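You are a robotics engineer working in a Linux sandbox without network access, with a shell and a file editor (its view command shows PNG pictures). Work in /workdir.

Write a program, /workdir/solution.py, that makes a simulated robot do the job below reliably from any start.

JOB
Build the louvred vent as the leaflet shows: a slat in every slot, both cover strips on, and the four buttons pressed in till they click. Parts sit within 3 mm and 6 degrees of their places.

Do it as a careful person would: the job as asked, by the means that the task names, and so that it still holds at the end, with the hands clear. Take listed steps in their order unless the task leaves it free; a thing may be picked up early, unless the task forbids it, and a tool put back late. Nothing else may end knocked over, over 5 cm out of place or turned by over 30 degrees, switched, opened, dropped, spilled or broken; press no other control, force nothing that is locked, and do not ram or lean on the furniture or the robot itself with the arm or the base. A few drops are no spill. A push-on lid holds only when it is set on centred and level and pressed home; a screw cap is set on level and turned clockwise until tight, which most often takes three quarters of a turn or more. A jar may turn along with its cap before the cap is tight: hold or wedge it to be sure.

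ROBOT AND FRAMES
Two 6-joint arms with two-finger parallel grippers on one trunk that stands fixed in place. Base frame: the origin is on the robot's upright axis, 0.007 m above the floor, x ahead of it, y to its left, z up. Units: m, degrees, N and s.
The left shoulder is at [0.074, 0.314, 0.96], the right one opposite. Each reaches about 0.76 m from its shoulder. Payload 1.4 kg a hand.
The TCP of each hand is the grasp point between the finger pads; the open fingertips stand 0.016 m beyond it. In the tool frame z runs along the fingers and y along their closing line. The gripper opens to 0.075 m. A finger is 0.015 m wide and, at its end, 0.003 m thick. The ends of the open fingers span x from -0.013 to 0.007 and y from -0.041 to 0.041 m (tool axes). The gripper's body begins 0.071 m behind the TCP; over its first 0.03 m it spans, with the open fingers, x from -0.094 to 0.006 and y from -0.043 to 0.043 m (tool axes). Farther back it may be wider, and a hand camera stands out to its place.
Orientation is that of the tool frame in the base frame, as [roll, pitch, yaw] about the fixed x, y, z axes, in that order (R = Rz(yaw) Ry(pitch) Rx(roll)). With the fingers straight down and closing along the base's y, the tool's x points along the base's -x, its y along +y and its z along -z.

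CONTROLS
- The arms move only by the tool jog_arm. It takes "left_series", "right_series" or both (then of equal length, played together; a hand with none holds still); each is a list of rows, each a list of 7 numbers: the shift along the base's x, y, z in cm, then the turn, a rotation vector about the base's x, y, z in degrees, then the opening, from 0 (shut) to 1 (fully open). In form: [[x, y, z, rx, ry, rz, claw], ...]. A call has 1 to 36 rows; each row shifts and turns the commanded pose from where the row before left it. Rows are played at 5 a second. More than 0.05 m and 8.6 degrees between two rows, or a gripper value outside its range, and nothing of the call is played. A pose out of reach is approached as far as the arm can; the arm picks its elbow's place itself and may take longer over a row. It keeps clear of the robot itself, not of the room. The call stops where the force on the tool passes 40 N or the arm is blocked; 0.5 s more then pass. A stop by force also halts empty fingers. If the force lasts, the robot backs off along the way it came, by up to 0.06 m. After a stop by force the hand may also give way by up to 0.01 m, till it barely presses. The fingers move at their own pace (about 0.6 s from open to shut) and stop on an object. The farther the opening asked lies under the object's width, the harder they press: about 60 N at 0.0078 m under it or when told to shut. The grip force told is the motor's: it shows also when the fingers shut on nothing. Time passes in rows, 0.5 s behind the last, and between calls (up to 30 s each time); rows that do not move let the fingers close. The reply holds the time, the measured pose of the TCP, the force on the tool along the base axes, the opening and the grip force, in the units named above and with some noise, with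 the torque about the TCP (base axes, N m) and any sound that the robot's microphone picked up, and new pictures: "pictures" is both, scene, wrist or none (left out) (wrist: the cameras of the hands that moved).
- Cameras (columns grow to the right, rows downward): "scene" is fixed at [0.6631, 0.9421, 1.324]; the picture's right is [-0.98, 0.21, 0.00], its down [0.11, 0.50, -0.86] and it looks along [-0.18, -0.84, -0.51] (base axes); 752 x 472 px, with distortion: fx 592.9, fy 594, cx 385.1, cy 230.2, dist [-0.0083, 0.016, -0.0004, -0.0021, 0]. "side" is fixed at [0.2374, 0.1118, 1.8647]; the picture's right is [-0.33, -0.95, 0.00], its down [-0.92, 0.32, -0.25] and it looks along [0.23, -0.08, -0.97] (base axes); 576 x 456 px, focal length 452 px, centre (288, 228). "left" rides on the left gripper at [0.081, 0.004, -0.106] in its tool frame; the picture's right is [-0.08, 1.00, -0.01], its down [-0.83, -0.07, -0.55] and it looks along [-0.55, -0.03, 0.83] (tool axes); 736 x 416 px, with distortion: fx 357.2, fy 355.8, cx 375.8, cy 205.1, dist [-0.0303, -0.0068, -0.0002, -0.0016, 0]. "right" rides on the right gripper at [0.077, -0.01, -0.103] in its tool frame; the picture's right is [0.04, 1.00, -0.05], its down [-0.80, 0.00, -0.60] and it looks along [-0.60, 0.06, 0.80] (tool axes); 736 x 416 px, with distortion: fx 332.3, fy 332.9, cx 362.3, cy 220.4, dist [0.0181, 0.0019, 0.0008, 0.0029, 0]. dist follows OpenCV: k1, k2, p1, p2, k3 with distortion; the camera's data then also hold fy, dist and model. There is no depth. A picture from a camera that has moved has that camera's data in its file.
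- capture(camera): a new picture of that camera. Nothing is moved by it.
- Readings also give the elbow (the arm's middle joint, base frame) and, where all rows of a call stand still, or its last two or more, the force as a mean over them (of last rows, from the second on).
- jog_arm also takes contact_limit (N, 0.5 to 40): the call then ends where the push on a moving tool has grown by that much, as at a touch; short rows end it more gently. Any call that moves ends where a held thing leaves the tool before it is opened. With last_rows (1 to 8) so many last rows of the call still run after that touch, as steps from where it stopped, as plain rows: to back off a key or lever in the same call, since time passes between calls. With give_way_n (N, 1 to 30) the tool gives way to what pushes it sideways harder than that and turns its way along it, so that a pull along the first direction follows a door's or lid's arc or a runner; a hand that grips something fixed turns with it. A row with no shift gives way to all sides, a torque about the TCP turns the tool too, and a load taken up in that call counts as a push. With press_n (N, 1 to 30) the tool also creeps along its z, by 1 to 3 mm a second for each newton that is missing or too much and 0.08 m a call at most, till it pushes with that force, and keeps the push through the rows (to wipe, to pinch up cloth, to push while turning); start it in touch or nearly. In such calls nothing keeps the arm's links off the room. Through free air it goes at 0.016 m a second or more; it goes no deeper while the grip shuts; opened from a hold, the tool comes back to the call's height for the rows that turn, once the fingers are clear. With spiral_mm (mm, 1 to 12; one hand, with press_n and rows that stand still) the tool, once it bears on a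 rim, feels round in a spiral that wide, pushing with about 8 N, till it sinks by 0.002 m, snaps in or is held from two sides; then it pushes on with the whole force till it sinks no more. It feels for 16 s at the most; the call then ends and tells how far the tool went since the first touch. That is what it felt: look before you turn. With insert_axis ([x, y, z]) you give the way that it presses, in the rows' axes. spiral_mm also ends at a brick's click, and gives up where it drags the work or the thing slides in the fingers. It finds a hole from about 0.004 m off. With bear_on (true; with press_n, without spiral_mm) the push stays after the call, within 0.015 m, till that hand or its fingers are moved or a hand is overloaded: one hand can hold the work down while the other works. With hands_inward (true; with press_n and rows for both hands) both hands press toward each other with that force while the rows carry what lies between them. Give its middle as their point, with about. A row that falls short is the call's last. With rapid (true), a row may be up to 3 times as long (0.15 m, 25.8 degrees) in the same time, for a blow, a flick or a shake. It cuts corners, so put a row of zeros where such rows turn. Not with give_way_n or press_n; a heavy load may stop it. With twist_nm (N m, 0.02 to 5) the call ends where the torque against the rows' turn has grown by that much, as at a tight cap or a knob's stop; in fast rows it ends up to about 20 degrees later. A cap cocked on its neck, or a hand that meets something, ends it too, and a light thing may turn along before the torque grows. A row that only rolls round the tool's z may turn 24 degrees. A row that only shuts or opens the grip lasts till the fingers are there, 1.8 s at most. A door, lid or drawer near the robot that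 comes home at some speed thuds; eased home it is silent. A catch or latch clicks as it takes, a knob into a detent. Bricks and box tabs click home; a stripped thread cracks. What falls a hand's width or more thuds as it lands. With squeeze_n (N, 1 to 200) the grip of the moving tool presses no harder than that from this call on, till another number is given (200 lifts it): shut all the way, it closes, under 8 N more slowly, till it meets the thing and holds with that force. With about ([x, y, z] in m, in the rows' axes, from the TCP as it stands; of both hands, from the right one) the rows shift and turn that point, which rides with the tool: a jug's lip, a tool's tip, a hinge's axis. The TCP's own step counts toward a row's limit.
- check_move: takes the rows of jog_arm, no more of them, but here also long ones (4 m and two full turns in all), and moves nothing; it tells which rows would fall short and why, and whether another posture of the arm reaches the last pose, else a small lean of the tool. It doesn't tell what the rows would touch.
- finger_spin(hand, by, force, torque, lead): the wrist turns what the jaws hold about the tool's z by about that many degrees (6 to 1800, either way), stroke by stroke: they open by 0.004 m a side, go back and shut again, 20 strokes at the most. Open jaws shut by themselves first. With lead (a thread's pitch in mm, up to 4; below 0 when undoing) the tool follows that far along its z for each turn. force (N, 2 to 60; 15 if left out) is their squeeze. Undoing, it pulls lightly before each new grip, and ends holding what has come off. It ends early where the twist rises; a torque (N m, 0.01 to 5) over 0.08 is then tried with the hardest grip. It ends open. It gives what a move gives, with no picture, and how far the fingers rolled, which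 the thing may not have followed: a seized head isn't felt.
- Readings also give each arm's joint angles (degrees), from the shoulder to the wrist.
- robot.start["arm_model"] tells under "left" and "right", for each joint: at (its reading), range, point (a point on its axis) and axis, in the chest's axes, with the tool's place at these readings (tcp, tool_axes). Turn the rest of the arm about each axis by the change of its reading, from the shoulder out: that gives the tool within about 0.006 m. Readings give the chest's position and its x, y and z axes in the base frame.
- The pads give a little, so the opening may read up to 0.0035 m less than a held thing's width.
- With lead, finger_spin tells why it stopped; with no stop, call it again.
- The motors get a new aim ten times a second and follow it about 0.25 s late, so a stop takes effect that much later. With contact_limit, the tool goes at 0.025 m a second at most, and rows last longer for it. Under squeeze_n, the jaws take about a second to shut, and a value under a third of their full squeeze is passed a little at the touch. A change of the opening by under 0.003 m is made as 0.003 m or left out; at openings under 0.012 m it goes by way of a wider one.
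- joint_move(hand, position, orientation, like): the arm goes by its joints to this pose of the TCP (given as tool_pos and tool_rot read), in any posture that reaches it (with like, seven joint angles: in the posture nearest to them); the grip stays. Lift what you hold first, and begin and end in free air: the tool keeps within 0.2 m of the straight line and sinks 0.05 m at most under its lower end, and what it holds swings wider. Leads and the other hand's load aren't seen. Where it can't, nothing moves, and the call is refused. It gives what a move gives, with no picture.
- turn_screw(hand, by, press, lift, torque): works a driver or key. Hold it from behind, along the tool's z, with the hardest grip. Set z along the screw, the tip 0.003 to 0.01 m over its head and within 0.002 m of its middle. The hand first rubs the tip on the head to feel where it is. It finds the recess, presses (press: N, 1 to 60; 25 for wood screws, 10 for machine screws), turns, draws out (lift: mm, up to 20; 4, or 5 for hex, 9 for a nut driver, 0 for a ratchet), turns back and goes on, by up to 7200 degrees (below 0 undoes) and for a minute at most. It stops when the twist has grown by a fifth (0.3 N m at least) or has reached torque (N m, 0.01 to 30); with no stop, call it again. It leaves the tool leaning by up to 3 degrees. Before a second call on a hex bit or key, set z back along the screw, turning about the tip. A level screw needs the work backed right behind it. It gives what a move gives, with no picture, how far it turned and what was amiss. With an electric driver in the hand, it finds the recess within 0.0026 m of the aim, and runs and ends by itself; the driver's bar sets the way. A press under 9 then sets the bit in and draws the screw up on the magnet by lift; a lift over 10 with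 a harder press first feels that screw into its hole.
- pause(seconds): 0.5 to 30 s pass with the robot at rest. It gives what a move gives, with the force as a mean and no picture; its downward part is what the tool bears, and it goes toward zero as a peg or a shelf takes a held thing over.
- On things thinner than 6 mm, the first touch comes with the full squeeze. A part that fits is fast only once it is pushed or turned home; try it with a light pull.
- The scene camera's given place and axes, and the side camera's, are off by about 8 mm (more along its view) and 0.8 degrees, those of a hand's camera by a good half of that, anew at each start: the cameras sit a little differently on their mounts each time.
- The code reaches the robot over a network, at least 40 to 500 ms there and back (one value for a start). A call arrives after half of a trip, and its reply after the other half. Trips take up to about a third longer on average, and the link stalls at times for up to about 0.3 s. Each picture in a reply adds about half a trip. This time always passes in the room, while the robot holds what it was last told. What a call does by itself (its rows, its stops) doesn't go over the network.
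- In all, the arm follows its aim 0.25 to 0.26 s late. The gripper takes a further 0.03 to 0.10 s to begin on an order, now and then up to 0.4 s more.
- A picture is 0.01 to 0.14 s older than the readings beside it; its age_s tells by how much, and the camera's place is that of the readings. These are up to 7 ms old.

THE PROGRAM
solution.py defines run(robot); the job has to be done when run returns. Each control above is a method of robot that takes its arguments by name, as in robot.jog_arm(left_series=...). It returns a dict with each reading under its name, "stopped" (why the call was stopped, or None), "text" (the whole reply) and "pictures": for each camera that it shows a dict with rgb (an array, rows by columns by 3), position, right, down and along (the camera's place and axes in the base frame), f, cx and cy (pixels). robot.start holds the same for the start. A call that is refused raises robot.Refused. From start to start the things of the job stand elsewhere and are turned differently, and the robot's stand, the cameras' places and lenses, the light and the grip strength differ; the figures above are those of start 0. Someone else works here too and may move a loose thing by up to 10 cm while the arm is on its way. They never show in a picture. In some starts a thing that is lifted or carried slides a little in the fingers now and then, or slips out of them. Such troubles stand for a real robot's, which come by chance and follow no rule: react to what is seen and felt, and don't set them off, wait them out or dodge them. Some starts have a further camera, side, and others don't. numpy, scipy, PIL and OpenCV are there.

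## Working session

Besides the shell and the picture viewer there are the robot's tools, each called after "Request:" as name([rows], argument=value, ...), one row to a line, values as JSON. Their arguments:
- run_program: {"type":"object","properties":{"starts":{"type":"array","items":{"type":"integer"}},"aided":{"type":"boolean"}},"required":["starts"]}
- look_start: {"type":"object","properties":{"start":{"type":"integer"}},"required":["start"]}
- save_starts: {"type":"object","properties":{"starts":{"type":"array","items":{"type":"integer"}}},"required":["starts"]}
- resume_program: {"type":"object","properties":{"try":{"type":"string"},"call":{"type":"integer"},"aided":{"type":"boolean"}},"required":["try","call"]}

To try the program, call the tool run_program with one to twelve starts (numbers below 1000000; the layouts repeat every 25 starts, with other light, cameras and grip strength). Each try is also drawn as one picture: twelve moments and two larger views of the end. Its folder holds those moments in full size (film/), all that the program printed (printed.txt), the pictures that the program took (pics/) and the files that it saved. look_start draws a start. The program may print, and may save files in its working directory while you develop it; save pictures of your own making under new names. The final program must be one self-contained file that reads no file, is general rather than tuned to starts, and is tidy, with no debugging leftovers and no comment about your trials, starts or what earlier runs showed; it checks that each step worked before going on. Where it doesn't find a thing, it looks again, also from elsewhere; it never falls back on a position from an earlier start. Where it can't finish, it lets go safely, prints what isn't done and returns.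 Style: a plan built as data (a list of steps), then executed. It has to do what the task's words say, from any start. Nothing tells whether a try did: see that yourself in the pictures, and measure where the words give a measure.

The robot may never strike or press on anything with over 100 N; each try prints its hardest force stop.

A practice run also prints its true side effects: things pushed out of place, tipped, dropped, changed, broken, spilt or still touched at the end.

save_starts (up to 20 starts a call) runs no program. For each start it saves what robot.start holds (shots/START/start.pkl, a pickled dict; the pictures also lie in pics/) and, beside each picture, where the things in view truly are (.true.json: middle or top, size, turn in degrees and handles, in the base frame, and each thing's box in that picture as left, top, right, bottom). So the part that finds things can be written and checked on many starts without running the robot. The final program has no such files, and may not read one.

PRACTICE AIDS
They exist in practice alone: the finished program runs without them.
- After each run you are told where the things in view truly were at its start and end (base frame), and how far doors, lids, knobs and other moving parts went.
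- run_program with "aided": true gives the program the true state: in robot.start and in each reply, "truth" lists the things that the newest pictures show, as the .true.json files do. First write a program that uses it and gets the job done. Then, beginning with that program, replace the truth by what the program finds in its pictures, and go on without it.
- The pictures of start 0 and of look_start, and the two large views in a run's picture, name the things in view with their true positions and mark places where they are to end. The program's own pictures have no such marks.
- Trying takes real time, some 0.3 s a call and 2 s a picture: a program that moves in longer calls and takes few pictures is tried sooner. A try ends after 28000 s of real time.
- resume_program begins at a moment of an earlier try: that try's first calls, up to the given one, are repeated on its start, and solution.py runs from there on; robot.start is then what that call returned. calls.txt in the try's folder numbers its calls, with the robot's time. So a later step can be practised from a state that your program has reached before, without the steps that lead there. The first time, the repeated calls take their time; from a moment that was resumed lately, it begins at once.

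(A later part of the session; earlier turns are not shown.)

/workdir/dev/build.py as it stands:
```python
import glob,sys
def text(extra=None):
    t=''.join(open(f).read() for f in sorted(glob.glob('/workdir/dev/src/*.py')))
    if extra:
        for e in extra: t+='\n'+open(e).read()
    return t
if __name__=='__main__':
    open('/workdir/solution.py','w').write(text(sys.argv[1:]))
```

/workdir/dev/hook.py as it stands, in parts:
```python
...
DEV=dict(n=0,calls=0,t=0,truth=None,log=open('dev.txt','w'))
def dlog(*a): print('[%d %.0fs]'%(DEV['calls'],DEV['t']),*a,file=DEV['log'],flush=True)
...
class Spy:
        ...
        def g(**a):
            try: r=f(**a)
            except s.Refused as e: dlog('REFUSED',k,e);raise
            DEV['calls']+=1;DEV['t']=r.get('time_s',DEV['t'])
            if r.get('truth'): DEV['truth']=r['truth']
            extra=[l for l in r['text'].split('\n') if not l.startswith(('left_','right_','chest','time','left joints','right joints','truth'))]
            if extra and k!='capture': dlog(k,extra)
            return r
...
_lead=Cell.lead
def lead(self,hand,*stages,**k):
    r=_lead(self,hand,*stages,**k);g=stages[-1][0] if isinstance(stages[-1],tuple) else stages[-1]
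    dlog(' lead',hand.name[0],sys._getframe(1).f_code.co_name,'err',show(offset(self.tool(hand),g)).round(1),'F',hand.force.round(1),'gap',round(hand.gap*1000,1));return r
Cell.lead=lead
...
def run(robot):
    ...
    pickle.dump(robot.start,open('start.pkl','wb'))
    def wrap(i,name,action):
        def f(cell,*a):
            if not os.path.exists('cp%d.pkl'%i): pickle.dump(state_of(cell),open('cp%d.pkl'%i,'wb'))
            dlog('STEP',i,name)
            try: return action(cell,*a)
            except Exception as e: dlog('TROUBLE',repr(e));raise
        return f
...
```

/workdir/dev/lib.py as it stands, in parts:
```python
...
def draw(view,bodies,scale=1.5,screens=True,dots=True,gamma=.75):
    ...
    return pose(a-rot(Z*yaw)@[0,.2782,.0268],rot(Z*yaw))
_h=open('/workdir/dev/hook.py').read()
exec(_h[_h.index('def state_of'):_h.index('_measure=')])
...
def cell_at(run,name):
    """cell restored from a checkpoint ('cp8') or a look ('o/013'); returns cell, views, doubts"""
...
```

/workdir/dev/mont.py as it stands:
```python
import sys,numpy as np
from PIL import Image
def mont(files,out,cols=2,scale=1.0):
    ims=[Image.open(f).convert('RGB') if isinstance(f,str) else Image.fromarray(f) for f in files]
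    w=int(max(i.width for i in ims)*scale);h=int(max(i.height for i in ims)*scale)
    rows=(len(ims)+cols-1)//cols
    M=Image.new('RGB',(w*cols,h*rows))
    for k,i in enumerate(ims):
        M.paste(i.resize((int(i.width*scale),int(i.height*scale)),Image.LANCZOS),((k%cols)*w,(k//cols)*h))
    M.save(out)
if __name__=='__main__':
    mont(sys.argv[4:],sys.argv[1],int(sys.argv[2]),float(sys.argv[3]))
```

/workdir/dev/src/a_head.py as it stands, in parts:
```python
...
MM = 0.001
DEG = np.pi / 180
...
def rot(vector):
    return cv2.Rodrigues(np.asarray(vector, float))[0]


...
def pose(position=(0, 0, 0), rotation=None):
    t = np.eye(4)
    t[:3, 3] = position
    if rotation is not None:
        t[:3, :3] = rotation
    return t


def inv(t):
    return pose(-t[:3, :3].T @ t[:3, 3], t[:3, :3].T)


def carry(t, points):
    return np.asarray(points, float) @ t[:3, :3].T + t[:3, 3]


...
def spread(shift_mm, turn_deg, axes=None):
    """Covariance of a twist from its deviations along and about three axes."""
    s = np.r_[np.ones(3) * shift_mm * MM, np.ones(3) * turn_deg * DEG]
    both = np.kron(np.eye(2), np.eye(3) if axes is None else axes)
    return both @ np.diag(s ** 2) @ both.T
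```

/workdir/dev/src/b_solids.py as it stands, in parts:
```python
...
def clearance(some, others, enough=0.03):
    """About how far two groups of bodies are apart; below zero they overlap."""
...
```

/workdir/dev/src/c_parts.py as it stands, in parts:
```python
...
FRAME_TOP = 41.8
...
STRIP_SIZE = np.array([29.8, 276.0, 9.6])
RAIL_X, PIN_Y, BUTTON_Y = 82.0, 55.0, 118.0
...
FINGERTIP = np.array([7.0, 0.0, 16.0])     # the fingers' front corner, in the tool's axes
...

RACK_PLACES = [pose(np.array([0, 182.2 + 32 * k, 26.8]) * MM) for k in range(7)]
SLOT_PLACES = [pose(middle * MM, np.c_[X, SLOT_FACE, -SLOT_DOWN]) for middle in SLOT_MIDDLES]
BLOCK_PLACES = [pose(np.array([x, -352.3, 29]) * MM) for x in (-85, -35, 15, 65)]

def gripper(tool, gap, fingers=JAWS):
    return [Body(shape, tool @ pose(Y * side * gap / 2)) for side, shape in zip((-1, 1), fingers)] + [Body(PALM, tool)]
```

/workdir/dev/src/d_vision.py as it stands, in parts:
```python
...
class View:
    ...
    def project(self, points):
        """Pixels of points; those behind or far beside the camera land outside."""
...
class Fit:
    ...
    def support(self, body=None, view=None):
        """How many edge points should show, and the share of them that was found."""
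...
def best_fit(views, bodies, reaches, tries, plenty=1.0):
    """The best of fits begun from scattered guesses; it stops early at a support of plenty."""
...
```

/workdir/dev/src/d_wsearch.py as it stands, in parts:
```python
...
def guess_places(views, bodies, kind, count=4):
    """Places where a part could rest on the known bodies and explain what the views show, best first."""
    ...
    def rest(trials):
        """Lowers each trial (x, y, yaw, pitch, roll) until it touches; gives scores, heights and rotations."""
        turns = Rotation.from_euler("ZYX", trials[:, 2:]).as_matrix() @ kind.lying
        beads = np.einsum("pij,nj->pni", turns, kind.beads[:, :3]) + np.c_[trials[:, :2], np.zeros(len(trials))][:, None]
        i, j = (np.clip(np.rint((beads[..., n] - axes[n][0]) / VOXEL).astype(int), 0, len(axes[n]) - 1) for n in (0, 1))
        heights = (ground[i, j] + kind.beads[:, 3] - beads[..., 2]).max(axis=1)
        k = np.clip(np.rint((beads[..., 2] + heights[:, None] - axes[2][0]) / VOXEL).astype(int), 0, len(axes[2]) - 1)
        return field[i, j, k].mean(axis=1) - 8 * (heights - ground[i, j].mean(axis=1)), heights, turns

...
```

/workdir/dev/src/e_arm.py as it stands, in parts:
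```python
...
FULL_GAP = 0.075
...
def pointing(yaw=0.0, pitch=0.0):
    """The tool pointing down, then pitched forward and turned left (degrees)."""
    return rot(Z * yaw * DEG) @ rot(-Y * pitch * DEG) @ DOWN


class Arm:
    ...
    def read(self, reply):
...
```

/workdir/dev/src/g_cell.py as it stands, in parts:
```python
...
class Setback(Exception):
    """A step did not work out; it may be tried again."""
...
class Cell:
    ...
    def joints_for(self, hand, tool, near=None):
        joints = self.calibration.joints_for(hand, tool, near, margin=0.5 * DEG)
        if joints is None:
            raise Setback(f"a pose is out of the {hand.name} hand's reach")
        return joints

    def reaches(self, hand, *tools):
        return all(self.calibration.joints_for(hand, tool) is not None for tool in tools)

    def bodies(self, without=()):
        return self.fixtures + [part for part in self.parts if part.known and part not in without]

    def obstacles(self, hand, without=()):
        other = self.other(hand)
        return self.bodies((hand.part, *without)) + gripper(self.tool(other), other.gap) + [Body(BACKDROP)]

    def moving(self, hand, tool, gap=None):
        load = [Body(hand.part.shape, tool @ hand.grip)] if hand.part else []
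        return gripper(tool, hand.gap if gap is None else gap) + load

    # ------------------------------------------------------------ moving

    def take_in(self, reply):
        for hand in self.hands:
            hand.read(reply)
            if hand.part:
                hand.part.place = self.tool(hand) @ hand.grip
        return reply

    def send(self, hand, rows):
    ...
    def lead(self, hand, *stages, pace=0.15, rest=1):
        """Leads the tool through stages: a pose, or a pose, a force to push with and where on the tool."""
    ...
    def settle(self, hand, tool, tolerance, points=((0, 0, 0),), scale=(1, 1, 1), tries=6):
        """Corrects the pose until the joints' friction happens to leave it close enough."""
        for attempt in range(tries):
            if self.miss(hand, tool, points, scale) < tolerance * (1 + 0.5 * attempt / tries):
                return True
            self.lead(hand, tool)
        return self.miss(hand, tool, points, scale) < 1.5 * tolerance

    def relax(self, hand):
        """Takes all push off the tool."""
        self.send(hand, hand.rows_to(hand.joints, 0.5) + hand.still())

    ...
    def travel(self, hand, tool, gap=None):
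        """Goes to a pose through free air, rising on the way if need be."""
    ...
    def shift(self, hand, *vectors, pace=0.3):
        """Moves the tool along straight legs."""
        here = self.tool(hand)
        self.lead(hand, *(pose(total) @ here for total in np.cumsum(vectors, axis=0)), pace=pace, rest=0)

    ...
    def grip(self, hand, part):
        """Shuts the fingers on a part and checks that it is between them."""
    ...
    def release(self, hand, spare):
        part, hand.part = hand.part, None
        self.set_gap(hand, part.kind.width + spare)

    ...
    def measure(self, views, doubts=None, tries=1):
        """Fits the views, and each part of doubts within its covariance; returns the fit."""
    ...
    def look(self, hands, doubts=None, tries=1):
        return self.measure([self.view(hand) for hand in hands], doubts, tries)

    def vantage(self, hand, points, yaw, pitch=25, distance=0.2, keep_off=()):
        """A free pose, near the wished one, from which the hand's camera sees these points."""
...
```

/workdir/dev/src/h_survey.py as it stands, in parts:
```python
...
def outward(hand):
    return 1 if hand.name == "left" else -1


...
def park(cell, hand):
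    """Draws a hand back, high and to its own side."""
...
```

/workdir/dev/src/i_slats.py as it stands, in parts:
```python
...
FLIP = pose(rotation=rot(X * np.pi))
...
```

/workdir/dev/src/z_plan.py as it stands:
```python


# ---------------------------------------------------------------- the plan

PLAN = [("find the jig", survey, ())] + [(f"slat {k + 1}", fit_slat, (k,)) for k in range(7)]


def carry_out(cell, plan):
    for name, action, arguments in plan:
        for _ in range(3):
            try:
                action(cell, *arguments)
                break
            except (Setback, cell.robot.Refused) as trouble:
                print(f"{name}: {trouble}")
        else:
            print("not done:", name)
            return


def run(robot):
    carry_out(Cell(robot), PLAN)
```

View /tmp/m.png

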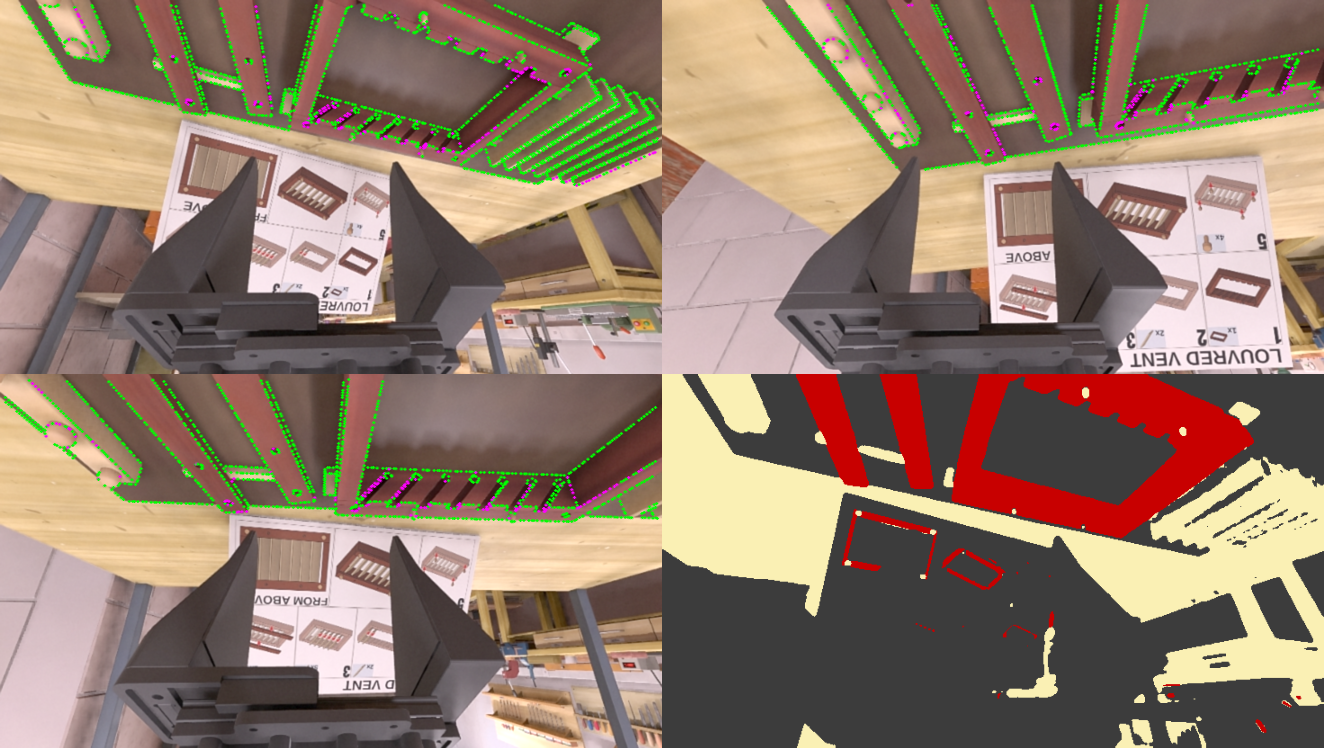

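```bash
cd /workdir && sed -i 's/mean(axis=1) - 8 \* (heights/mean(axis=1) - 25 * (heights/' dev/src/d_wsearch.py && cat > dev/src/h_take.py <<'E'


# ---------------------------------------------------------------- finding and taking parts

def sweep(cell, spot):
    """Views of the surroundings of a spot from several sides, by the hand on that side."""
    hand = cell.left if spot[1] > 0.05 else cell.right
    side, views = outward(hand), []
    park(cell, cell.other(hand))
    marks = np.array(spot) + [(x, y, 0) for x in (-0.1, 0, 0.1) for y in (-0.05, 0.05)]
    for yaw, pitch, distance in ((0, 0, 0.3), (-75, 10, 0.28), (50, 10, 0.28)):
        cell.travel(hand, cell.vantage(hand, marks, yaw * side, pitch, distance), gap=FULL_GAP)
        views.append(cell.view(hand))
        cell.measure(views[-1:])
    for view in views:
        view.covariance = spread(0.5, 0.1)
    return views


def recognise(cell, part, views):
    """Searches the views for a part; on success its place is known again."""
    found = []
    for score, place in guess_places(views, cell.bodies(), part.kind):
        part.place, part.covariance = place, spread(6, 4)
        fit = best_fit(views, cell.bodies() + [part], (20, 10, 5, 3), 3, plenty=0.6)
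        count, share = fit.support(part)
        found.append((share * min(1, count / 60) + 0.05 * score, part.place))
        if found[-1][0] > 0.68:
            break
    merit, part.place = max(found, key=lambda entry: entry[0])
    part.known, part.covariance = merit > 0.45, None
    return part.known


def take(cell, hand, part, grasp, spare, doubt):
    """Looks at a part from just above it, grips it and lifts it."""
    cell.travel(hand, pose(Z * 0.045) @ part.place @ grasp, gap=part.kind.width + spare)
    if cell.look([hand], {part: doubt}).support(part)[1] < 0.25:
        part.known = False
        raise Setback(f"a {part.kind.name} is not where it was")
    tool = part.place @ grasp
    cell.lead(hand, pose(Z * 0.025) @ tool, tool, pace=0.3)
    cell.settle(hand, tool, 1.6 * MM, tries=4)
    if not cell.grip(hand, part):
        cell.shift(hand, Z * 0.045)
        raise Setback(f"the fingers missed the {part.kind.name}")
    cell.shift(hand, Z * 0.02, Z * 0.03)
E
cat > dev/src/j_strips.py <<'E'


# ---------------------------------------------------------------- cover strips
# A strip's own axes: x across it, y along it, z up through its holes.

HALF_TURN = pose(rotation=rot(Z * np.pi))
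PIN_HOLES = np.array([(0, y, -STRIP_SIZE[2] / 2) for y in (-PIN_Y, PIN_Y)]) * MM


def flat_grasp(lean, along):
    """The tool's pose on a strip held across its width, leaning along it."""
    turn = pointing(90, lean)
    return pose((np.array([0, along, -STRIP_SIZE[2] / 2]) - turn @ FINGERTIP) * MM, turn)


def strip_stage(seat, tilt, up, aside=(0, 0)):
    """A strip's pose with its holes so far (mm) over the frame and its far edge raised by tilt."""
    pivot = Z * STRIP_SIZE[2] / 2 * MM
    return pose(seat[:3, 3] - pivot + np.r_[aside, up] * MM, rot(-Y * tilt * DEG) @ seat[:3, :3]) @ pose(pivot)


def lowest_stage(tilt):
    """How high the holes still are (mm) when the lower edge of a tilted strip meets the frame."""
    return STRIP_SIZE[0] / 2 * np.sin(tilt * DEG) + 0.5


def plan_strip(cell, strip, seat):
    """A hand, a grasp and the least tilt with which a strip can be both taken and laid."""
    face_up = strip.place if strip.place[2, 2] > 0 else strip.place @ FLIP
    for tilt, hand, along, lean, turn in itertools.product(
            (0, 7, 14, 19, 24, 29, 34), (cell.right, cell.left), (-35, -65, -90, -110), (20, 27, 33, 39),
            (np.eye(4), HALF_TURN)):
        grasp = flat_grasp(lean, along)
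        tools = [strip_stage(seat @ turn, tilt, up) @ grasp for up in (lowest_stage(tilt), 35)]
        if not cell.reaches(hand, *tools) or not cell.has_room(hand, tools[0], 0.04, [strip], -0.002):
            continue
        for place in (face_up, face_up @ HALF_TURN):
            tool = place @ grasp
            if cell.reaches(hand, tool, pose(Z * 0.05) @ tool) and cell.has_room(hand, tool, 0.042, [strip], -0.002):
                strip.place = place
                return hand, grasp, seat @ turn, tilt
    raise Setback("no hand can bring the strip to its place")


def lay_strip(cell, hand, seat, tilt):
    """Lowers the held strip over its pins, feeling round for them if it lands on their tips."""
    strip, other = hand.part, cell.other(hand)

    def stage(up, aside=(0, 0), push=0.0):
        return strip_stage(seat, tilt, up, aside) @ inv(hand.grip), -Z * push, hand.grip[:3, 3]

    cell.travel(hand, stage(24)[0])
    marks = carry(seat, [(0, y * outward(other) * seat[1, 1], z) for y in (0.02, 0.055, 0.09, 0.13) for z in (0.006, 0.03)])
    cell.travel(other, cell.vantage(other, marks, -45 * outward(other), 15, 0.2), gap=FULL_GAP)
    doubt = spread(np.array([1.2, 3, 2.5]), np.array([2.5, 1.5, 1]), strip.place[:3, :3])
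    if cell.look(cell.hands, {strip: doubt}, tries=5).support(strip)[1] < 0.3:
        raise Setback("the strip in the hand was not made out")
    low = lowest_stage(tilt)
    cell.lead(hand, stage(13))
    cell.settle(hand, stage(13)[0], 1.0 * MM, carry(hand.grip, PIN_HOLES), (1, 1, 0.4))
    cell.lead(hand, stage(8), stage(low, push=0.7), pace=0.08)
    for radius in (1.5, 2.5, 3.5, None):
        if carry(inv(seat) @ strip.place, PIN_HOLES)[:, 2].max() - PIN_HOLES[0, 2] < max(low + 1.2, 4.5) * MM:
            break
        if radius is None:
            cell.shift(hand, Z * 0.02)
            raise Setback("the strip did not go over its pins")
        circle = [radius * np.array([np.cos(a), np.sin(a)]) for a in np.arange(7) * np.pi / 3]
        cell.lead(hand, *(stage(low, aside, 0.5) for aside in circle), stage(low, push=0.7), pace=0.08)
    cell.relax(hand)
    cell.release(hand, 0.01)
    cell.shift(hand, Z * 0.015, Z * 0.03)


def fit_strip(cell, index):
    if not all(strip.known for strip in cell.strips):
        views = sweep(cell, (0, -0.24, 0.01))
        for strip in cell.strips:
            if not strip.known:
                recognise(cell, strip, views)
    strip = next(strip for strip in cell.strips if strip.known and strip.seat is None)
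    hand, grasp, seat, tilt = plan_strip(cell, strip, STRIP_PLACES[index])
    print(hand.name, tilt, grasp[:3, 3], grasp[:3, 2])
    take(cell, hand, strip, grasp, 0.014, spread(np.array([3, 3, 1]), 1))
    lay_strip(cell, hand, seat, tilt)
    strip.place = seat.copy()
    cell.look(cell.hands, {strip: spread(2, 2)}, tries=5)
    strip.seat = seat
    strip.place = seat.copy()
E
python3 - <<'E'
p='/workdir/dev/src/c_parts.py';s=open(p).read()
s=s.replace("BLOCK_PLACES =","STRIP_PLACES = [pose(np.array([x, 0, FRAME_TOP + STRIP_SIZE[2] / 2]) * MM) for x in (RAIL_X, -RAIL_X)]\nBLOCK_PLACES =")
open(p,'w').write(s)
p='/workdir/dev/src/g_cell.py';s=open(p).read()
s=s.replace('''    # ------------------------------------------------------------ moving
''','''    def has_room(self, hand, tool, gap, without, least):
        """Whether the fingers keep so far from all but the parts named, and the palm further from everything."""
        *fingers, palm = gripper(tool, gap)
        return clearance(fingers, self.bodies(without)) > least and clearance([palm], self.bodies()) > 0.004

    # ------------------------------------------------------------ moving
''')
open(p,'w').write(s)
p='/workdir/dev/src/z_plan.py';s=open(p).read()
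s=s.replace("for k in range(7)]","for k in range(7)] + [\n    (f\"strip {k + 1}\", fit_strip, (k,)) for k in range(2)]")
open(p,'w').write(s)
p='/workdir/dev/hook.py';s=open(p).read()
s=s.replace("""    r=_lead(self,hand,*stages,**k);g=""","""    q0=hand.joints;r=_lead(self,hand,*stages,**k);g=""")
s=s.replace("""    dlog(' lead',""","""    pickle.dump(dict(h=hand.name,by=sys._getframe(1).f_code.co_name,q0=q0,q=hand.joints,aim=hand.aim,goal=self.joints_for(hand,g,hand.joints),n=len(stages),part=hand.part and hand.part.kind.name,F=hand.force,t=DEV['t']),open('leads.pkl','ab'))
    dlog(' lead',""")
s=s.replace("    def wrap(i,name,action):","    if cfg.get('extra'): exec(open('/workdir/dev/'+cfg['extra']).read(),globals());plan=list(PLAN)\n    def wrap(i,name,action):")
open(p,'w').write(s)
E
cat > dev/x_button.py <<'E'
def peek(cell):
    h=cell.right;b=cell.buttons[0]
    park(cell,cell.left)
    turn=pointing(-10,30);grasp=pose((np.array([0,0,-4])-turn@np.array([3,0,15]))*MM,turn)
    take(cell,h,b,grasp,0.014,spread(np.array([1,1,1]),.01))
    cell.look([h],{b:spread(2,5)})
    cell.travel(h,pose((-0.06,0.0,0.13))@pose(rotation=rot(Z*1.0))@grasp)
    for yaw,pitch in ((-60,35),(-90,42),(-20,42)):
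        cell.travel(cell.left,cell.vantage(cell.left,[b.place[:3,3]-[0,0,.01]],yaw,pitch,.17),gap=FULL_GAP)
        cell.look(cell.hands)
PLAN.append(('peek',peek,()))
E
echo "dict(resume='/workdir/runs/011_start5',step=8,extra='x_button.py')" > dev/cfg.txt; python3 dev/build.py dev/hook.py; tail -3 runs/011_start5/calls.txt
cat > /tmp/t1.py <<'E'
exec(open('/workdir/dev/lib.py').read())
cell,_,_=cell_at('011_start5','cp8')
for s,(x,y,a) in zip(cell.strips,((1.7,-276.8,6.8),(-21.6,-207.2,13))):
    s.place=pose(np.array([x,y,12.6])*MM,rot(Z*(a-90)*DEG));s.known=True
for i in (0,1):
  for s in cell.strips:
    t0=time.time();h,g,seat,tilt=plan_strip(cell,s,STRIP_PLACES[i]);print(i,h.name,tilt,g[:3,3]*1000,np.degrees(np.arcsin(g[1,2])),time.time()-t0)
E
python3 /tmp/t1.py
```

```text
220 498.0 s jog_arm
221 500.7 s jog_arm
222 500.8 s capture
0 right 19 [ -0.   -39.63  12.04] 39.0 0.7116947174072266
0 right 19 [ -0.   -39.63  12.04] 39.0 0.696918249130249
1 right 0 [  0.   -33.89  12.63] 20.0 0.014459848403930664
1 right 0 [  0.   -33.89  12.63] 20.0 0.015169382095336914
```

Request:
resume_program(try="011_start5", call=222, aided=true)

```text
start 5: the program ran to its end; ended at 635 s after 71 calls; force stops 0; side effects: louvre button0 is still touched; picture: runs/012_start5/film.png
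truly, at the start (base frame, m): louvre slat middle [0.565, 0.356, 0.78], turned 90.0 degrees; louvre slat middle [0.565, 0.324, 0.78], turned 90.0 degrees; louvre slat middle [0.565, 0.292, 0.78], turned 90.0 degrees; louvre slat middle [0.565, 0.26, 0.78], turned 90.0 degrees; louvre slat middle [0.565, 0.228, 0.78], turned 90.0 degrees; louvre slat middle [0.565, 0.196, 0.78], turned 90.0 degrees; louvre slat middle [0.565, 0.164, 0.78], turned 90.0 degrees; cover strip middle [0.542, -0.225, 0.766], turned -167.0 degrees; cover strip middle [0.566, -0.294, 0.766], turned -173.0 degrees; beech button middle [0.48, -0.37, 0.772], turned -174.0 degrees; beech button middle [0.53, -0.37, 0.772], turned -72.0 degrees; beech button middle [0.58, -0.37, 0.772], turned 54.0 degrees; beech button middle [0.63, -0.37, 0.772], turned 19.0 degrees
truly, at the end (base frame, m): louvre slat middle [0.565, 0.078, 0.775], turned -90.0 degrees; louvre slat middle [0.565, 0.046, 0.775], turned -90.0 degrees; louvre slat middle [0.566, 0.014, 0.775], turned -90.0 degrees; louvre slat middle [0.566, -0.018, 0.775], turned -90.0 degrees; louvre slat middle [0.566, -0.05, 0.775], turned -90.0 degrees; louvre slat middle [0.566, -0.082, 0.775], turned -90.0 degrees; louvre slat middle [0.566, -0.114, 0.775], turned -90.0 degrees; cover strip middle [0.483, -0.018, 0.8], turned -90.0 degrees; cover strip middle [0.647, -0.018, 0.8], turned -90.0 degrees; beech button middle [0.506, -0.022, 0.872], turned -118.0 degrees; beech button middle [0.53, -0.37, 0.772], turned -72.0 degrees; beech button middle [0.58, -0.37, 0.772], turned 54.0 degrees; beech button middle [0.63, -0.37, 0.772], turned 19.0 degrees; louvre frame middle [0.566, -0.018, 0.778], turned -90.0 degrees; louvre jig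 board middle [0.555, -0.018, 0.754], turned -90.0 degrees; louvre leaflet middle [0.884, -0.11, 0.866], turned -97.0 degrees
right 19 [-0.   -0.04  0.01] [ 0.    0.63 -0.78]
right 0 [ 0.   -0.03  0.01] [ 0.    0.34 -0.94]
```

```bash
cd /workdir && cat runs/012_start5/dev.txt | cut -c1-150; ls runs/012_start5/o | tr '\n' ' '
```

```text
[222 0s] STEP 8 strip 1
[225 510s]  look 1 right 1696 0.49 [ 0.12 -0.1  -0.11  0.03 -0.08  0.  ]
[227 514s]  look 2 right 871 0.54 [ 0.06  0.11 -0.01 -0.06 -0.03  0.06]
[229 518s]  look 3 right 1432 0.5 [-0.27 -0.49  0.14  0.06 -0.05 -0.01]
[231 524s]  look 4 right 1316 0.58 [ 0.16 -0.42 -0.04 -0.07  0.03 -0.  ]
[231 524s]     strip [(113, 0.74)] moved [-0.08  0.39 -0.25 -0.16 -0.02  0.01] sd [0.9  0.22 0.47]
[232 528s]  lead r take err [-1.5 -0.7 -0.   0.1  0.2 -0. ] F [-0.1  0.4  0.3] gap 44.1
[233 528s]  lead r settle err [-0.7 -0.7  0.8  0.1  0.1 -0.1] F [-0.7  0.2  0.1] gap 44.1
[234 530s]  grip right True 28.7
[235 532s]  lead r shift err [-3.9  0.1 -3.   0.   0.8  0.1] F [-0.1  0.6 -1.8] gap 28.7
[239 543s]  look 5 left 937 0.6 [ 0.3  -0.62  0.46 -0.14 -0.19  0.11]
[239 543s]  look 5 right 1142 0.26 [-0.84  0.95  1.3  -0.18 -0.11  0.12]
[239 543s]     strip [(209, 0.47), (138, 0.57)] moved [ 0.71  1.07  1.34 -0.06  0.44 -0.11] sd [0.28 0.29 0.2 ]
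[240 546s]  lead r lay_strip err [-1.9 -2.  -3.2 -0.3  0.5  0.1] F [-0.5 -1.   0.8] gap 28.7
[241 547s]  lead r settle err [ 0.4 -1.4  1.6 -0.1 -0.   0. ] F [-2.  -1.3 -0.7] gap 28.7
[242 548s]  lead r settle err [-0.9 -1.4 -1.9 -0.   0.4 -0. ] F [-1.1  0.3  0.1] gap 28.7
[243 549s]  lead r settle err [-0.4 -2.2 -1.2 -0.3  0.2 -0.2] F [ 0.7  0.  -1. ] gap 28.7
[244 550s]  lead r settle err [-0.4 -1.4 -0.8 -0.1  0.4  0. ] F [ 4.8  0.5 -1.1] gap 28.7
[245 551s]  lead r settle err [-1.8 -2.1 -2.7 -0.3  0.7 -0.1] F [-0.8  0.1 -1.1] gap 28.7
[246 552s]  lead r settle err [-1.9 -2.2 -3.1 -0.2  0.5 -0.2] F [1.6 0.8 0. ] gap 28.7
[247 556s]  lead r lay_strip err [ 0.1 -0.9  0.4  0.1 -0.2  0.1] F [2.4 2.2 3. ] gap 28.7
[250 559s]  lead r shift err [ 0.   0.9  0.9 -0.  -0.2  0. ] F [3.9 0.6 0.7] gap 39.7
[252 559s]  look 6 left 789 0.66 [-0.35 -0.04  0.13 -0.03  0.05  0.09]
[252 559s]  look 6 right 1296 0.34 [-0.67  1.43  0.78 -0.07 -0.15  0.09]
[252 559s]     strip [(183, 0.67), (109, 0.58)] moved [-0.32  0.2   0.69 -0.06 -0.28  0.05] sd [0.27 0.4  0.3 ]
[252 559s] STEP 9 strip 2
[254 565s]  look 7 right 1686 0.55 [ 0.1  -0.12  0.37 -0.05 -0.01  0.07]
[254 565s]     strip [(147, 0.72)] moved [-0.26  0.02  0.06 -0.01  0.04  0.11] sd [0.83 0.26 0.59]
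[255 568s]  lead r take err [-1.8 -0.4 -0.4  0.2  0.1  0. ] F [-0.8 -0.1  0.6] gap 43.8
[256 569s]  lead r settle err [-1.8 -0.3 -0.3  0.2  0.1 -0. ] F [ 0.4 -0.5 -0.1] gap 43.8
[257 570s]  lead r settle err [-1.8 -0.3 -0.3  0.2  0.1 -0. ] F [-0.6  0.4 -0.1] gap 43.8
[258 572s]  grip right True 29.0
[259 574s]  lead r shift err [-2.6 -0.4 -1.7 -0.1  0.6  0.1] F [ 1.7 -0.1 -2.4] gap 29.0
[263 585s]  look 8 left 1135 0.65 [-0.48  0.13 -0.43 -0.04  0.06 -0.04]
[263 585s]  look 8 right 1284 0.48 [-0.06 -0.08 -0.49  0.07  0.06  0.01]
[263 585s]     strip [(144, 0.6), (120, 0.53)] moved [ 0.61  0.36  0.02 -0.04 -0.08  0.22] sd [0.24 0.39 0.28]
[264 588s]  lead r lay_strip err [-1.5 -1.8 -1.2 -0.2  0.3  0.1] F [ 0.9  0.8 -0.4] gap 29.0
[265 589s]  lead r settle err [-0.4 -1.4 -2.3 -0.2  0.2  0. ] F [ 4.1  0.8 -1.1] gap 29.0
[266 590s]  lead r settle err [-1.2 -1.8 -2.3 -0.3  0.4  0. ] F [-0.6  0.4 -0.8] gap 29.0
[267 591s]  lead r settle err [-1.  -1.7 -2.1 -0.3  0.3  0. ] F [ 1.3 -0.2 -1.1] gap 29.0
[268 592s]  lead r settle err [-1.  -1.7 -2.1 -0.3  0.3  0. ] F [ 0.9  0.3 -0.4] gap 29.0
[269 593s]  lead r settle err [-1.  -1.7 -2.1 -0.3  0.3  0. ] F [ 0.6  0.5 -1.1] gap 29.0
[270 594s]  lead r settle err [-1.  -1.7 -2.1 -0.3  0.3  0. ] F [ 0.3  0.1 -0.7] gap 29.0
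[271 598s]  lead r lay_strip err [ 0.1 -0.4 -0.6  0.1 -0.   0.1] F [-1.3 -0.7  2.1] gap 29.0
[274 602s]  lead r shift err [-0.2  0.2 -1.8 -0.1  0.3  0. ] F [-0.3  0.7 -0.8] gap 40.0
[276 602s]  look 9 left 1012 0.68 [-0.38  0.01 -0.22 -0.04  0.04 -0.03]
[276 602s]  look 9 right 1415 0.45 [-0.07 -0.15  0.35  0.18 -0.05  0.03]
[276 602s]     strip [(122, 0.61), (149, 0.51)] moved [-0.11 -0.52  0.28  0.15 -0.22  0.03] sd [0.23 0.44 0.33]
[276 602s] STEP 10 peek
[279 612s]  look 10 right 831 0.66 [0.29 0.01 0.35 0.01 0.1  0.05]
[279 612s]     button [(25, 0.63)] moved [ 0.27 -0.48  0.33 -0.    0.   -0.  ] sd [0.79 0.37 0.67]
[280 615s]  lead r take err [-0.  -0.8  0.3  0.1 -0.2  0.1] F [-0.1 -0.5  0.5] gap 29.9
[281 616s]  grip right True 14.5
[282 618s]  lead r shift err [ 0.2 -0.6  0.1  0.2 -0.1 -0. ] F [-0.4  0.2 -1.3] gap 14.5
[283 618s]  look 11 right 794 0.65 [ 0.07 -0.6   0.32 -0.08  0.08 -0.1 ]
[283 618s]     button [(27, 0.62)] moved [-0.81 -0.11 -0.95  0.3   1.59 -0.41] sd [1.7  0.7  0.95]
[287 628s]  look 12 left 435 0.67 [-0.35  0.05 -0.48  0.05  0.1  -0.  ]
[287 628s]  look 12 right 1340 0.53 [ 0.33 -0.31 -0.23  0.01  0.05 -0.  ]
[290 631s]  look 13 left 325 0.68 [-0.63 -0.05  0.03 -0.01  0.1  -0.05]
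[290 631s]  look 13 right 1338 0.52 [ 0.27 -0.05 -0.11 -0.01  0.05 -0.02]
[293 635s]  look 14 left 369 0.65 [-0.34 -0.04 -0.17 -0.03  0.08 -0.02]
[293 635s]  look 14 right 1339 0.53 [ 0.31 -0.32 -0.19  0.02  0.04  0.01]
[293 635s] END cpu 15.734742427000002
001.pkl 001r.jpg 002.pkl 002r.jpg 003.pkl 003r.jpg 004.pkl 004r.jpg 005.pkl 005l.jpg 005r.jpg 006.pkl 006l.jpg 006r.jpg 007.pkl 007r.jpg 008.pkl 008l.jpg 008r.jpg 009.pkl 009l.jpg 009r.jpg 010.pkl 010r.jpg 011.pkl 011r.jpg 012.pkl 012l.jpg 012r.jpg 013.pkl 013l.jpg 013r.jpg 014.pkl 014l.jpg 014r.jpg 
```

```bash
cd /workdir
python3 dev/mont.py /tmp/m.png 2 0.9 runs/012_start5/o/{005l,005r,009l,009r}.jpg
cat > /tmp/t1.py <<'E'
exec(open('/workdir/dev/lib.py').read())
ims=[]
for n,i in ((11,0),(12,0),(13,0),(14,0)):
    cell,v,_=cell_at('012_start5','o/%03d'%n);cell.measure(v);v=v[i]
    c=v.project(carry(cell.buttons[0].place,[0,0,-.008])).astype(int)
    im=v.picture['rgb'][max(0,c[1]-55):max(0,c[1]-55)+110,c[0]-55:c[0]+55]
    ims.append(cv2.resize(im,(330,330),interpolation=cv2.INTER_CUBIC))
a=np.array(Image.open('/tmp/m.png').convert('RGB'));b=np.hstack(ims);w=min(a.shape[1],b.shape[1])
Image.fromarray(np.vstack([a[:,:w],b[:,:w]])).save('/tmp/m.png')
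E
python3 /tmp/t1.py
```

```text
Traceback (most recent call last):
  File "/tmp/t1.py", line 6, in <module>
    im=v.picture['rgb'][max(0,c[1]-55):max(0,c[1]-55)+110,c[0]-55:c[0]+55]
       ^^^^^^^^^
AttributeError: 'View' object has no attribute 'picture'
```

View /tmp/m.png

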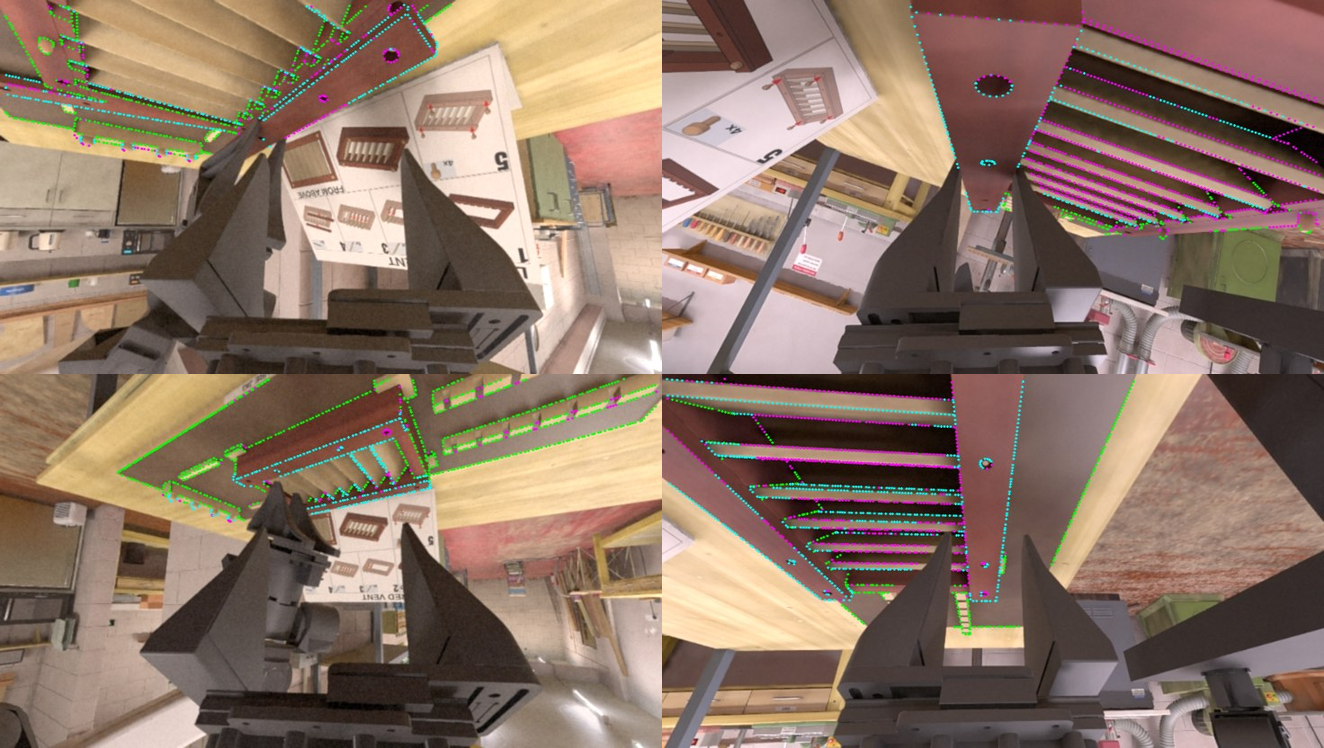

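```bash
cd /workdir && cat > /tmp/t1.py <<'E'
exec(open('/workdir/dev/lib.py').read())
ims=[]
for n,i in ((11,0),(12,0),(13,0),(14,0)):
    cell,v,_=cell_at('012_start5','o/%03d'%n);cell.measure(v);v=v[i]
    c=v.project(carry(cell.buttons[0].place,[0,0,-.008])).astype(int);print(c,np.linalg.norm(v.place[:3,3]-cell.buttons[0].place[:3,3]),v.focal)
    r0=max(0,c[1]-55)
    im=np.clip(v.image[r0:r0+110,c[0]-55:c[0]+55],0,255).astype('u1')
    ims.append(cv2.resize(im,(330,330),interpolation=cv2.INTER_CUBIC))
    d=draw(v,cell.bodies(),3,False)[r0*3:r0*3+330,(c[0]-55)*3:(c[0]+55)*3];ims[-1]=np.vstack([ims[-1],d])
Image.fromarray(np.hstack(ims)).save('/tmp/m.png')
E
python3 /tmp/t1.py; grep -h -A8 '"beech button"' shots/5/pics/*right.true.json | head -30 | tr -d '\n ' | cut -c1-400
```

```text
[362 172] 0.1487718990950238 [299.2 299.3]
[388  94] 0.25822290774813106 [279.4 278.2]
[392  92] 0.20549894164763075 [279.4 278.2]
[387  94] 0.20899396399466053 [279.4 278.2]
{"time_s":0.0,"things":[{"name":"louvreslat","centre":[0.565,0.356,0.78],"size":[0.007,0.149,0.042],"yaw":90.0,"tilt":0,"foot_top_z":[0.759,0.801]},{"name":"louvreslat","centre":[0.565,0.324,0.78],"size":[0.007,0.149,0.042],"yaw":90.0,"tilt":0,"foot_top_z":[0.759,0.801]},{"name":"louvreslat","centre":[0.565,0.292,0.78],"size":[0.007,0.149,0.042],"yaw":90.0,"tilt":0,"foot_top_z":[0.759,0.801]},{"na
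```

View /tmp/m.png

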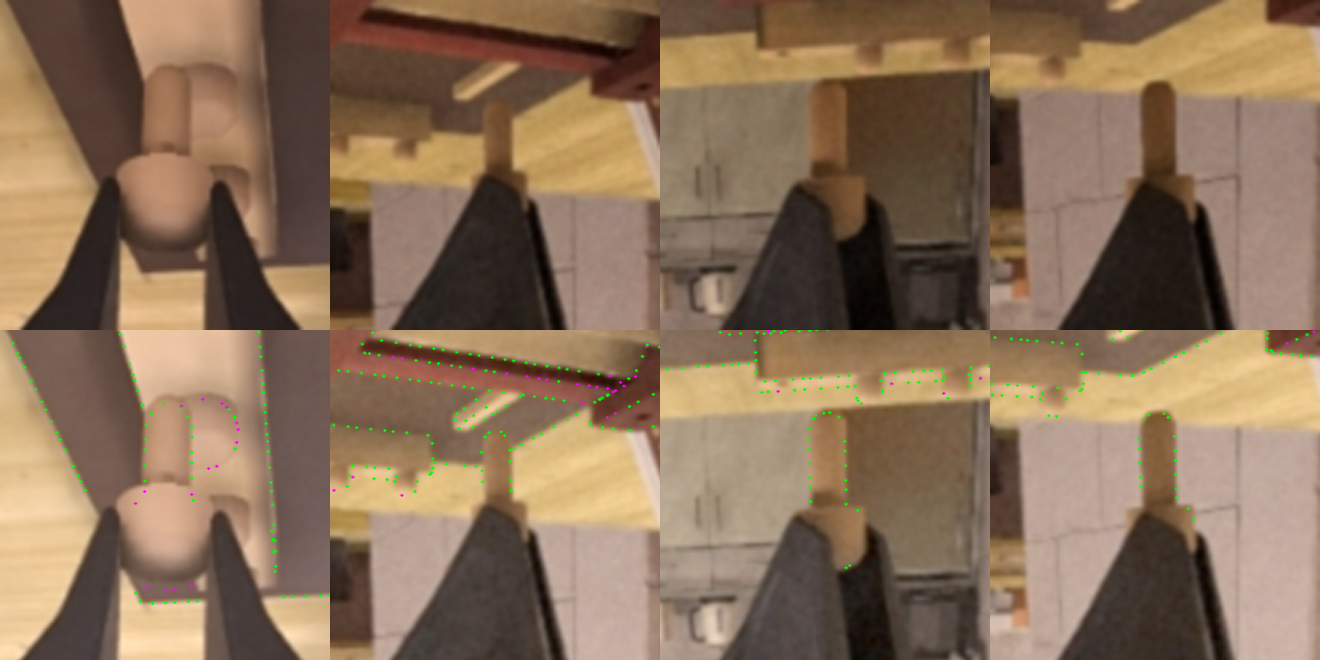

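```bash
cd /workdir && cat >> dev/lib.py <<'E'
def records(path):
    f=open(path,'rb');out=[]
    while True:
        try: out.append(pickle.load(f))
        except EOFError: return out
E
cat > /tmp/t1.py <<'E'
exec(open('/workdir/dev/lib.py').read())
for r in records('/workdir/runs/012_start5/leads.pkl'):
    print(r['by'][:6].ljust(6),str(r['part'])[:5].ljust(5),'need',(r['goal']-r['q0'])/DEG,'aim-goal',(r['aim']-r['goal'])/DEG,'err',(r['q']-r['goal'])/DEG)
E
python3 /tmp/t1.py | sed 's/  */ /g'
```

```text
take None need [ 0.23 6.75 1.75 -8.49 0.35 0.22] aim-goal [-0.09 0.39 0.3 -0.3 -0.02 -0.01] err [-0.14 -0.18 0.24 0.11 -0.15 -0.01]
settle None need [ 0.16 0.18 -0.25 -0.12 0.15 0.01] aim-goal [ 0.1 0.38 -0.29 -0.21 0.19 0.02] err [-0.14 -0.21 0.08 0.22 -0.15 0.02]
shift strip need [-0.13 -7.14 -2.61 9.71 -0. 0. ] aim-goal [ 0.14 -0.4 -0.29 0.32 0.01 0.01] err [-0.02 0.04 0.3 0.51 -0.06 -0.04]
lay_st strip need [ 0.31 -1.5 5.44 -4.91 -0.11 -0.27] aim-goal [ 0.15 -0.4 0.3 -0.31 -0.16 -0.21] err [-0.12 0.04 0.36 0.32 -0.02 -0.3 ]
settle strip need [ 0.08 -0.04 -0.37 -0.34 0.03 0.31] aim-goal [ 0.15 -0.15 -0.29 -0.28 0.03 0.21] err [-0.12 0.1 -0.61 0.66 0.03 -0.25]
settle strip need [ 0.1 -0.1 0.62 -0.64 -0.04 0.26] aim-goal [ 0.13 -0.29 0.29 -0.32 -0.05 0.2 ] err [-0.12 0.1 0.09 0.21 -0.11 -0.04]
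settle strip need [ 0.18 -0.11 -0.09 -0.21 0.14 0.05] aim-goal [ 0.06 -0.28 -0.19 -0.28 0.13 0.08] err [-0.12 -0.04 0.17 0.19 0.24 -0.01]
settle strip need [ 0.08 0.07 -0.18 -0.21 -0.27 -0. ] aim-goal [ 0.15 0.11 -0.26 -0.25 -0.18 0.02] err [-0.12 0.45 -0.91 0.94 -0.06 -0.18]
settle strip need [ 0.14 -0.46 0.91 -0.94 0.08 0.18] aim-goal [ 0.09 -0.41 0.29 -0.3 0.09 0.2 ] err [-0.12 0.36 -0.46 0.95 0.06 -0.1 ]
settle strip need [ 0.12 -0.38 0.46 -0.93 -0.06 0.11] aim-goal [ 0.11 -0.4 0.3 -0.32 -0.1 0.15] err [-0.12 -0.36 1.19 -0.35 0.07 0.13]
lay_st strip need [ 0.11 0.66 0.01 -1.13 -0.09 -0.14] aim-goal [0.01 0.58 0.49 0.21 0.32 0.04] err [-0.12 -0.36 0.71 -0.44 -0.17 -0.19]
shift None need [ 0.07 -0.14 -9.99 10.1 0. -0.02] aim-goal [-0.09 0.43 -0.29 0.32 -0.02 -0.02] err [ 0.1 -0.27 0.39 -0.32 0.11 -0. ]
take None need [-0.27 4.82 3.26 -8.14 0.23 0.25] aim-goal [ 0. 0.4 0.3 -0.3 0. 0.01] err [-0.1 -0.26 0.56 -0.25 -0.25 -0.04]
settle None need [ 0.12 0.26 -0.56 0.24 0.25 0.04] aim-goal [ 0.08 0.41 -0.3 0.29 0.21 0.07] err [-0.1 -0.26 0.55 -0.22 -0.24 -0.01]
settle None need [ 0.1 0.26 -0.55 0.22 0.24 0.01] aim-goal [ 0.1 0.41 -0.3 0.29 0.21 0.02] err [-0.1 -0.26 0.55 -0.22 -0.24 -0.01]
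shift strip need [ 0. -5.08 -3.83 8.9 -0. -0.01] aim-goal [-0.01 -0.4 -0.3 0.3 -0. -0. ] err [ 0.01 0.1 0.15 0.36 0.02 -0.09]
lay_st strip need [ 0.37 0.14 1.98 -2.73 -0.15 0.29] aim-goal [ 0.14 0.34 0.3 -0.32 -0.19 0.21] err [-0.08 -0.11 0.45 0.08 0.03 -0.25]
settle strip need [ 0.08 0.11 -0.45 -0.08 -0.02 0.26] aim-goal [ 0.09 0.3 -0.29 -0.18 -0.05 0.21] err [-0.08 0.19 0.16 -0.05 0.09 -0.12]
settle strip need [ 0.06 -0.19 -0.16 0.04 -0.09 0.12] aim-goal [ 0.11 -0.39 -0.26 0.14 -0.14 0.17] err [-0.09 0.19 0.16 0.18 0.09 -0.11]
settle strip need [ 0.11 -0.19 -0.16 -0.18 -0.08 0.11] aim-goal [ 0.07 -0.38 -0.26 -0.28 -0.14 0.16] err [-0.07 0.15 0.18 0.12 0.12 -0.15]
settle strip need [ 0.07 -0.15 -0.18 -0.12 -0.12 0.15] aim-goal [ 0.07 -0.36 -0.27 -0.23 -0.17 0.18] err [-0.07 0.15 0.18 0.12 0.12 -0.15]
settle strip need [ 0.07 -0.15 -0.18 -0.12 -0.12 0.15] aim-goal [ 0.07 -0.36 -0.27 -0.23 -0.17 0.18] err [-0.07 0.15 0.18 0.12 0.12 -0.15]
settle strip need [ 0.07 -0.15 -0.18 -0.12 -0.12 0.15] aim-goal [ 0.07 -0.36 -0.27 -0.23 -0.17 0.18] err [-0.07 0.15 0.18 0.12 0.12 -0.15]
lay_st strip need [ 0.05 0.66 1.26 -2.35 -0.13 0.16] aim-goal [ 0.03 0.66 0.44 -0.16 0.19 0.01] err [-0.08 -0.02 0.18 -0.17 -0.09 -0.14]
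shift None need [-0.09 -2.43 -6.01 8.41 -0.01 -0.03] aim-goal [ 0.04 -0.41 -0.29 0.32 -0. -0.03] err [ 0.02 0.46 -0.43 0.32 -0.05 -0.03]
take None need [-0.05 5.96 3.52 -9.52 0.21 -0.08] aim-goal [-0.01 0.41 0.3 -0.3 -0. 0. ] err [-0.2 -0.1 0.16 -0.22 -0.28 -0.22]
shift butto need [ 0.02 -6.39 -3.92 10.31 0.01 0.02] aim-goal [ 0.02 -0.41 -0.3 0.31 0.01 0.02] err [-0.16 -0.01 0.03 -0.1 -0.23 -0.05]
```

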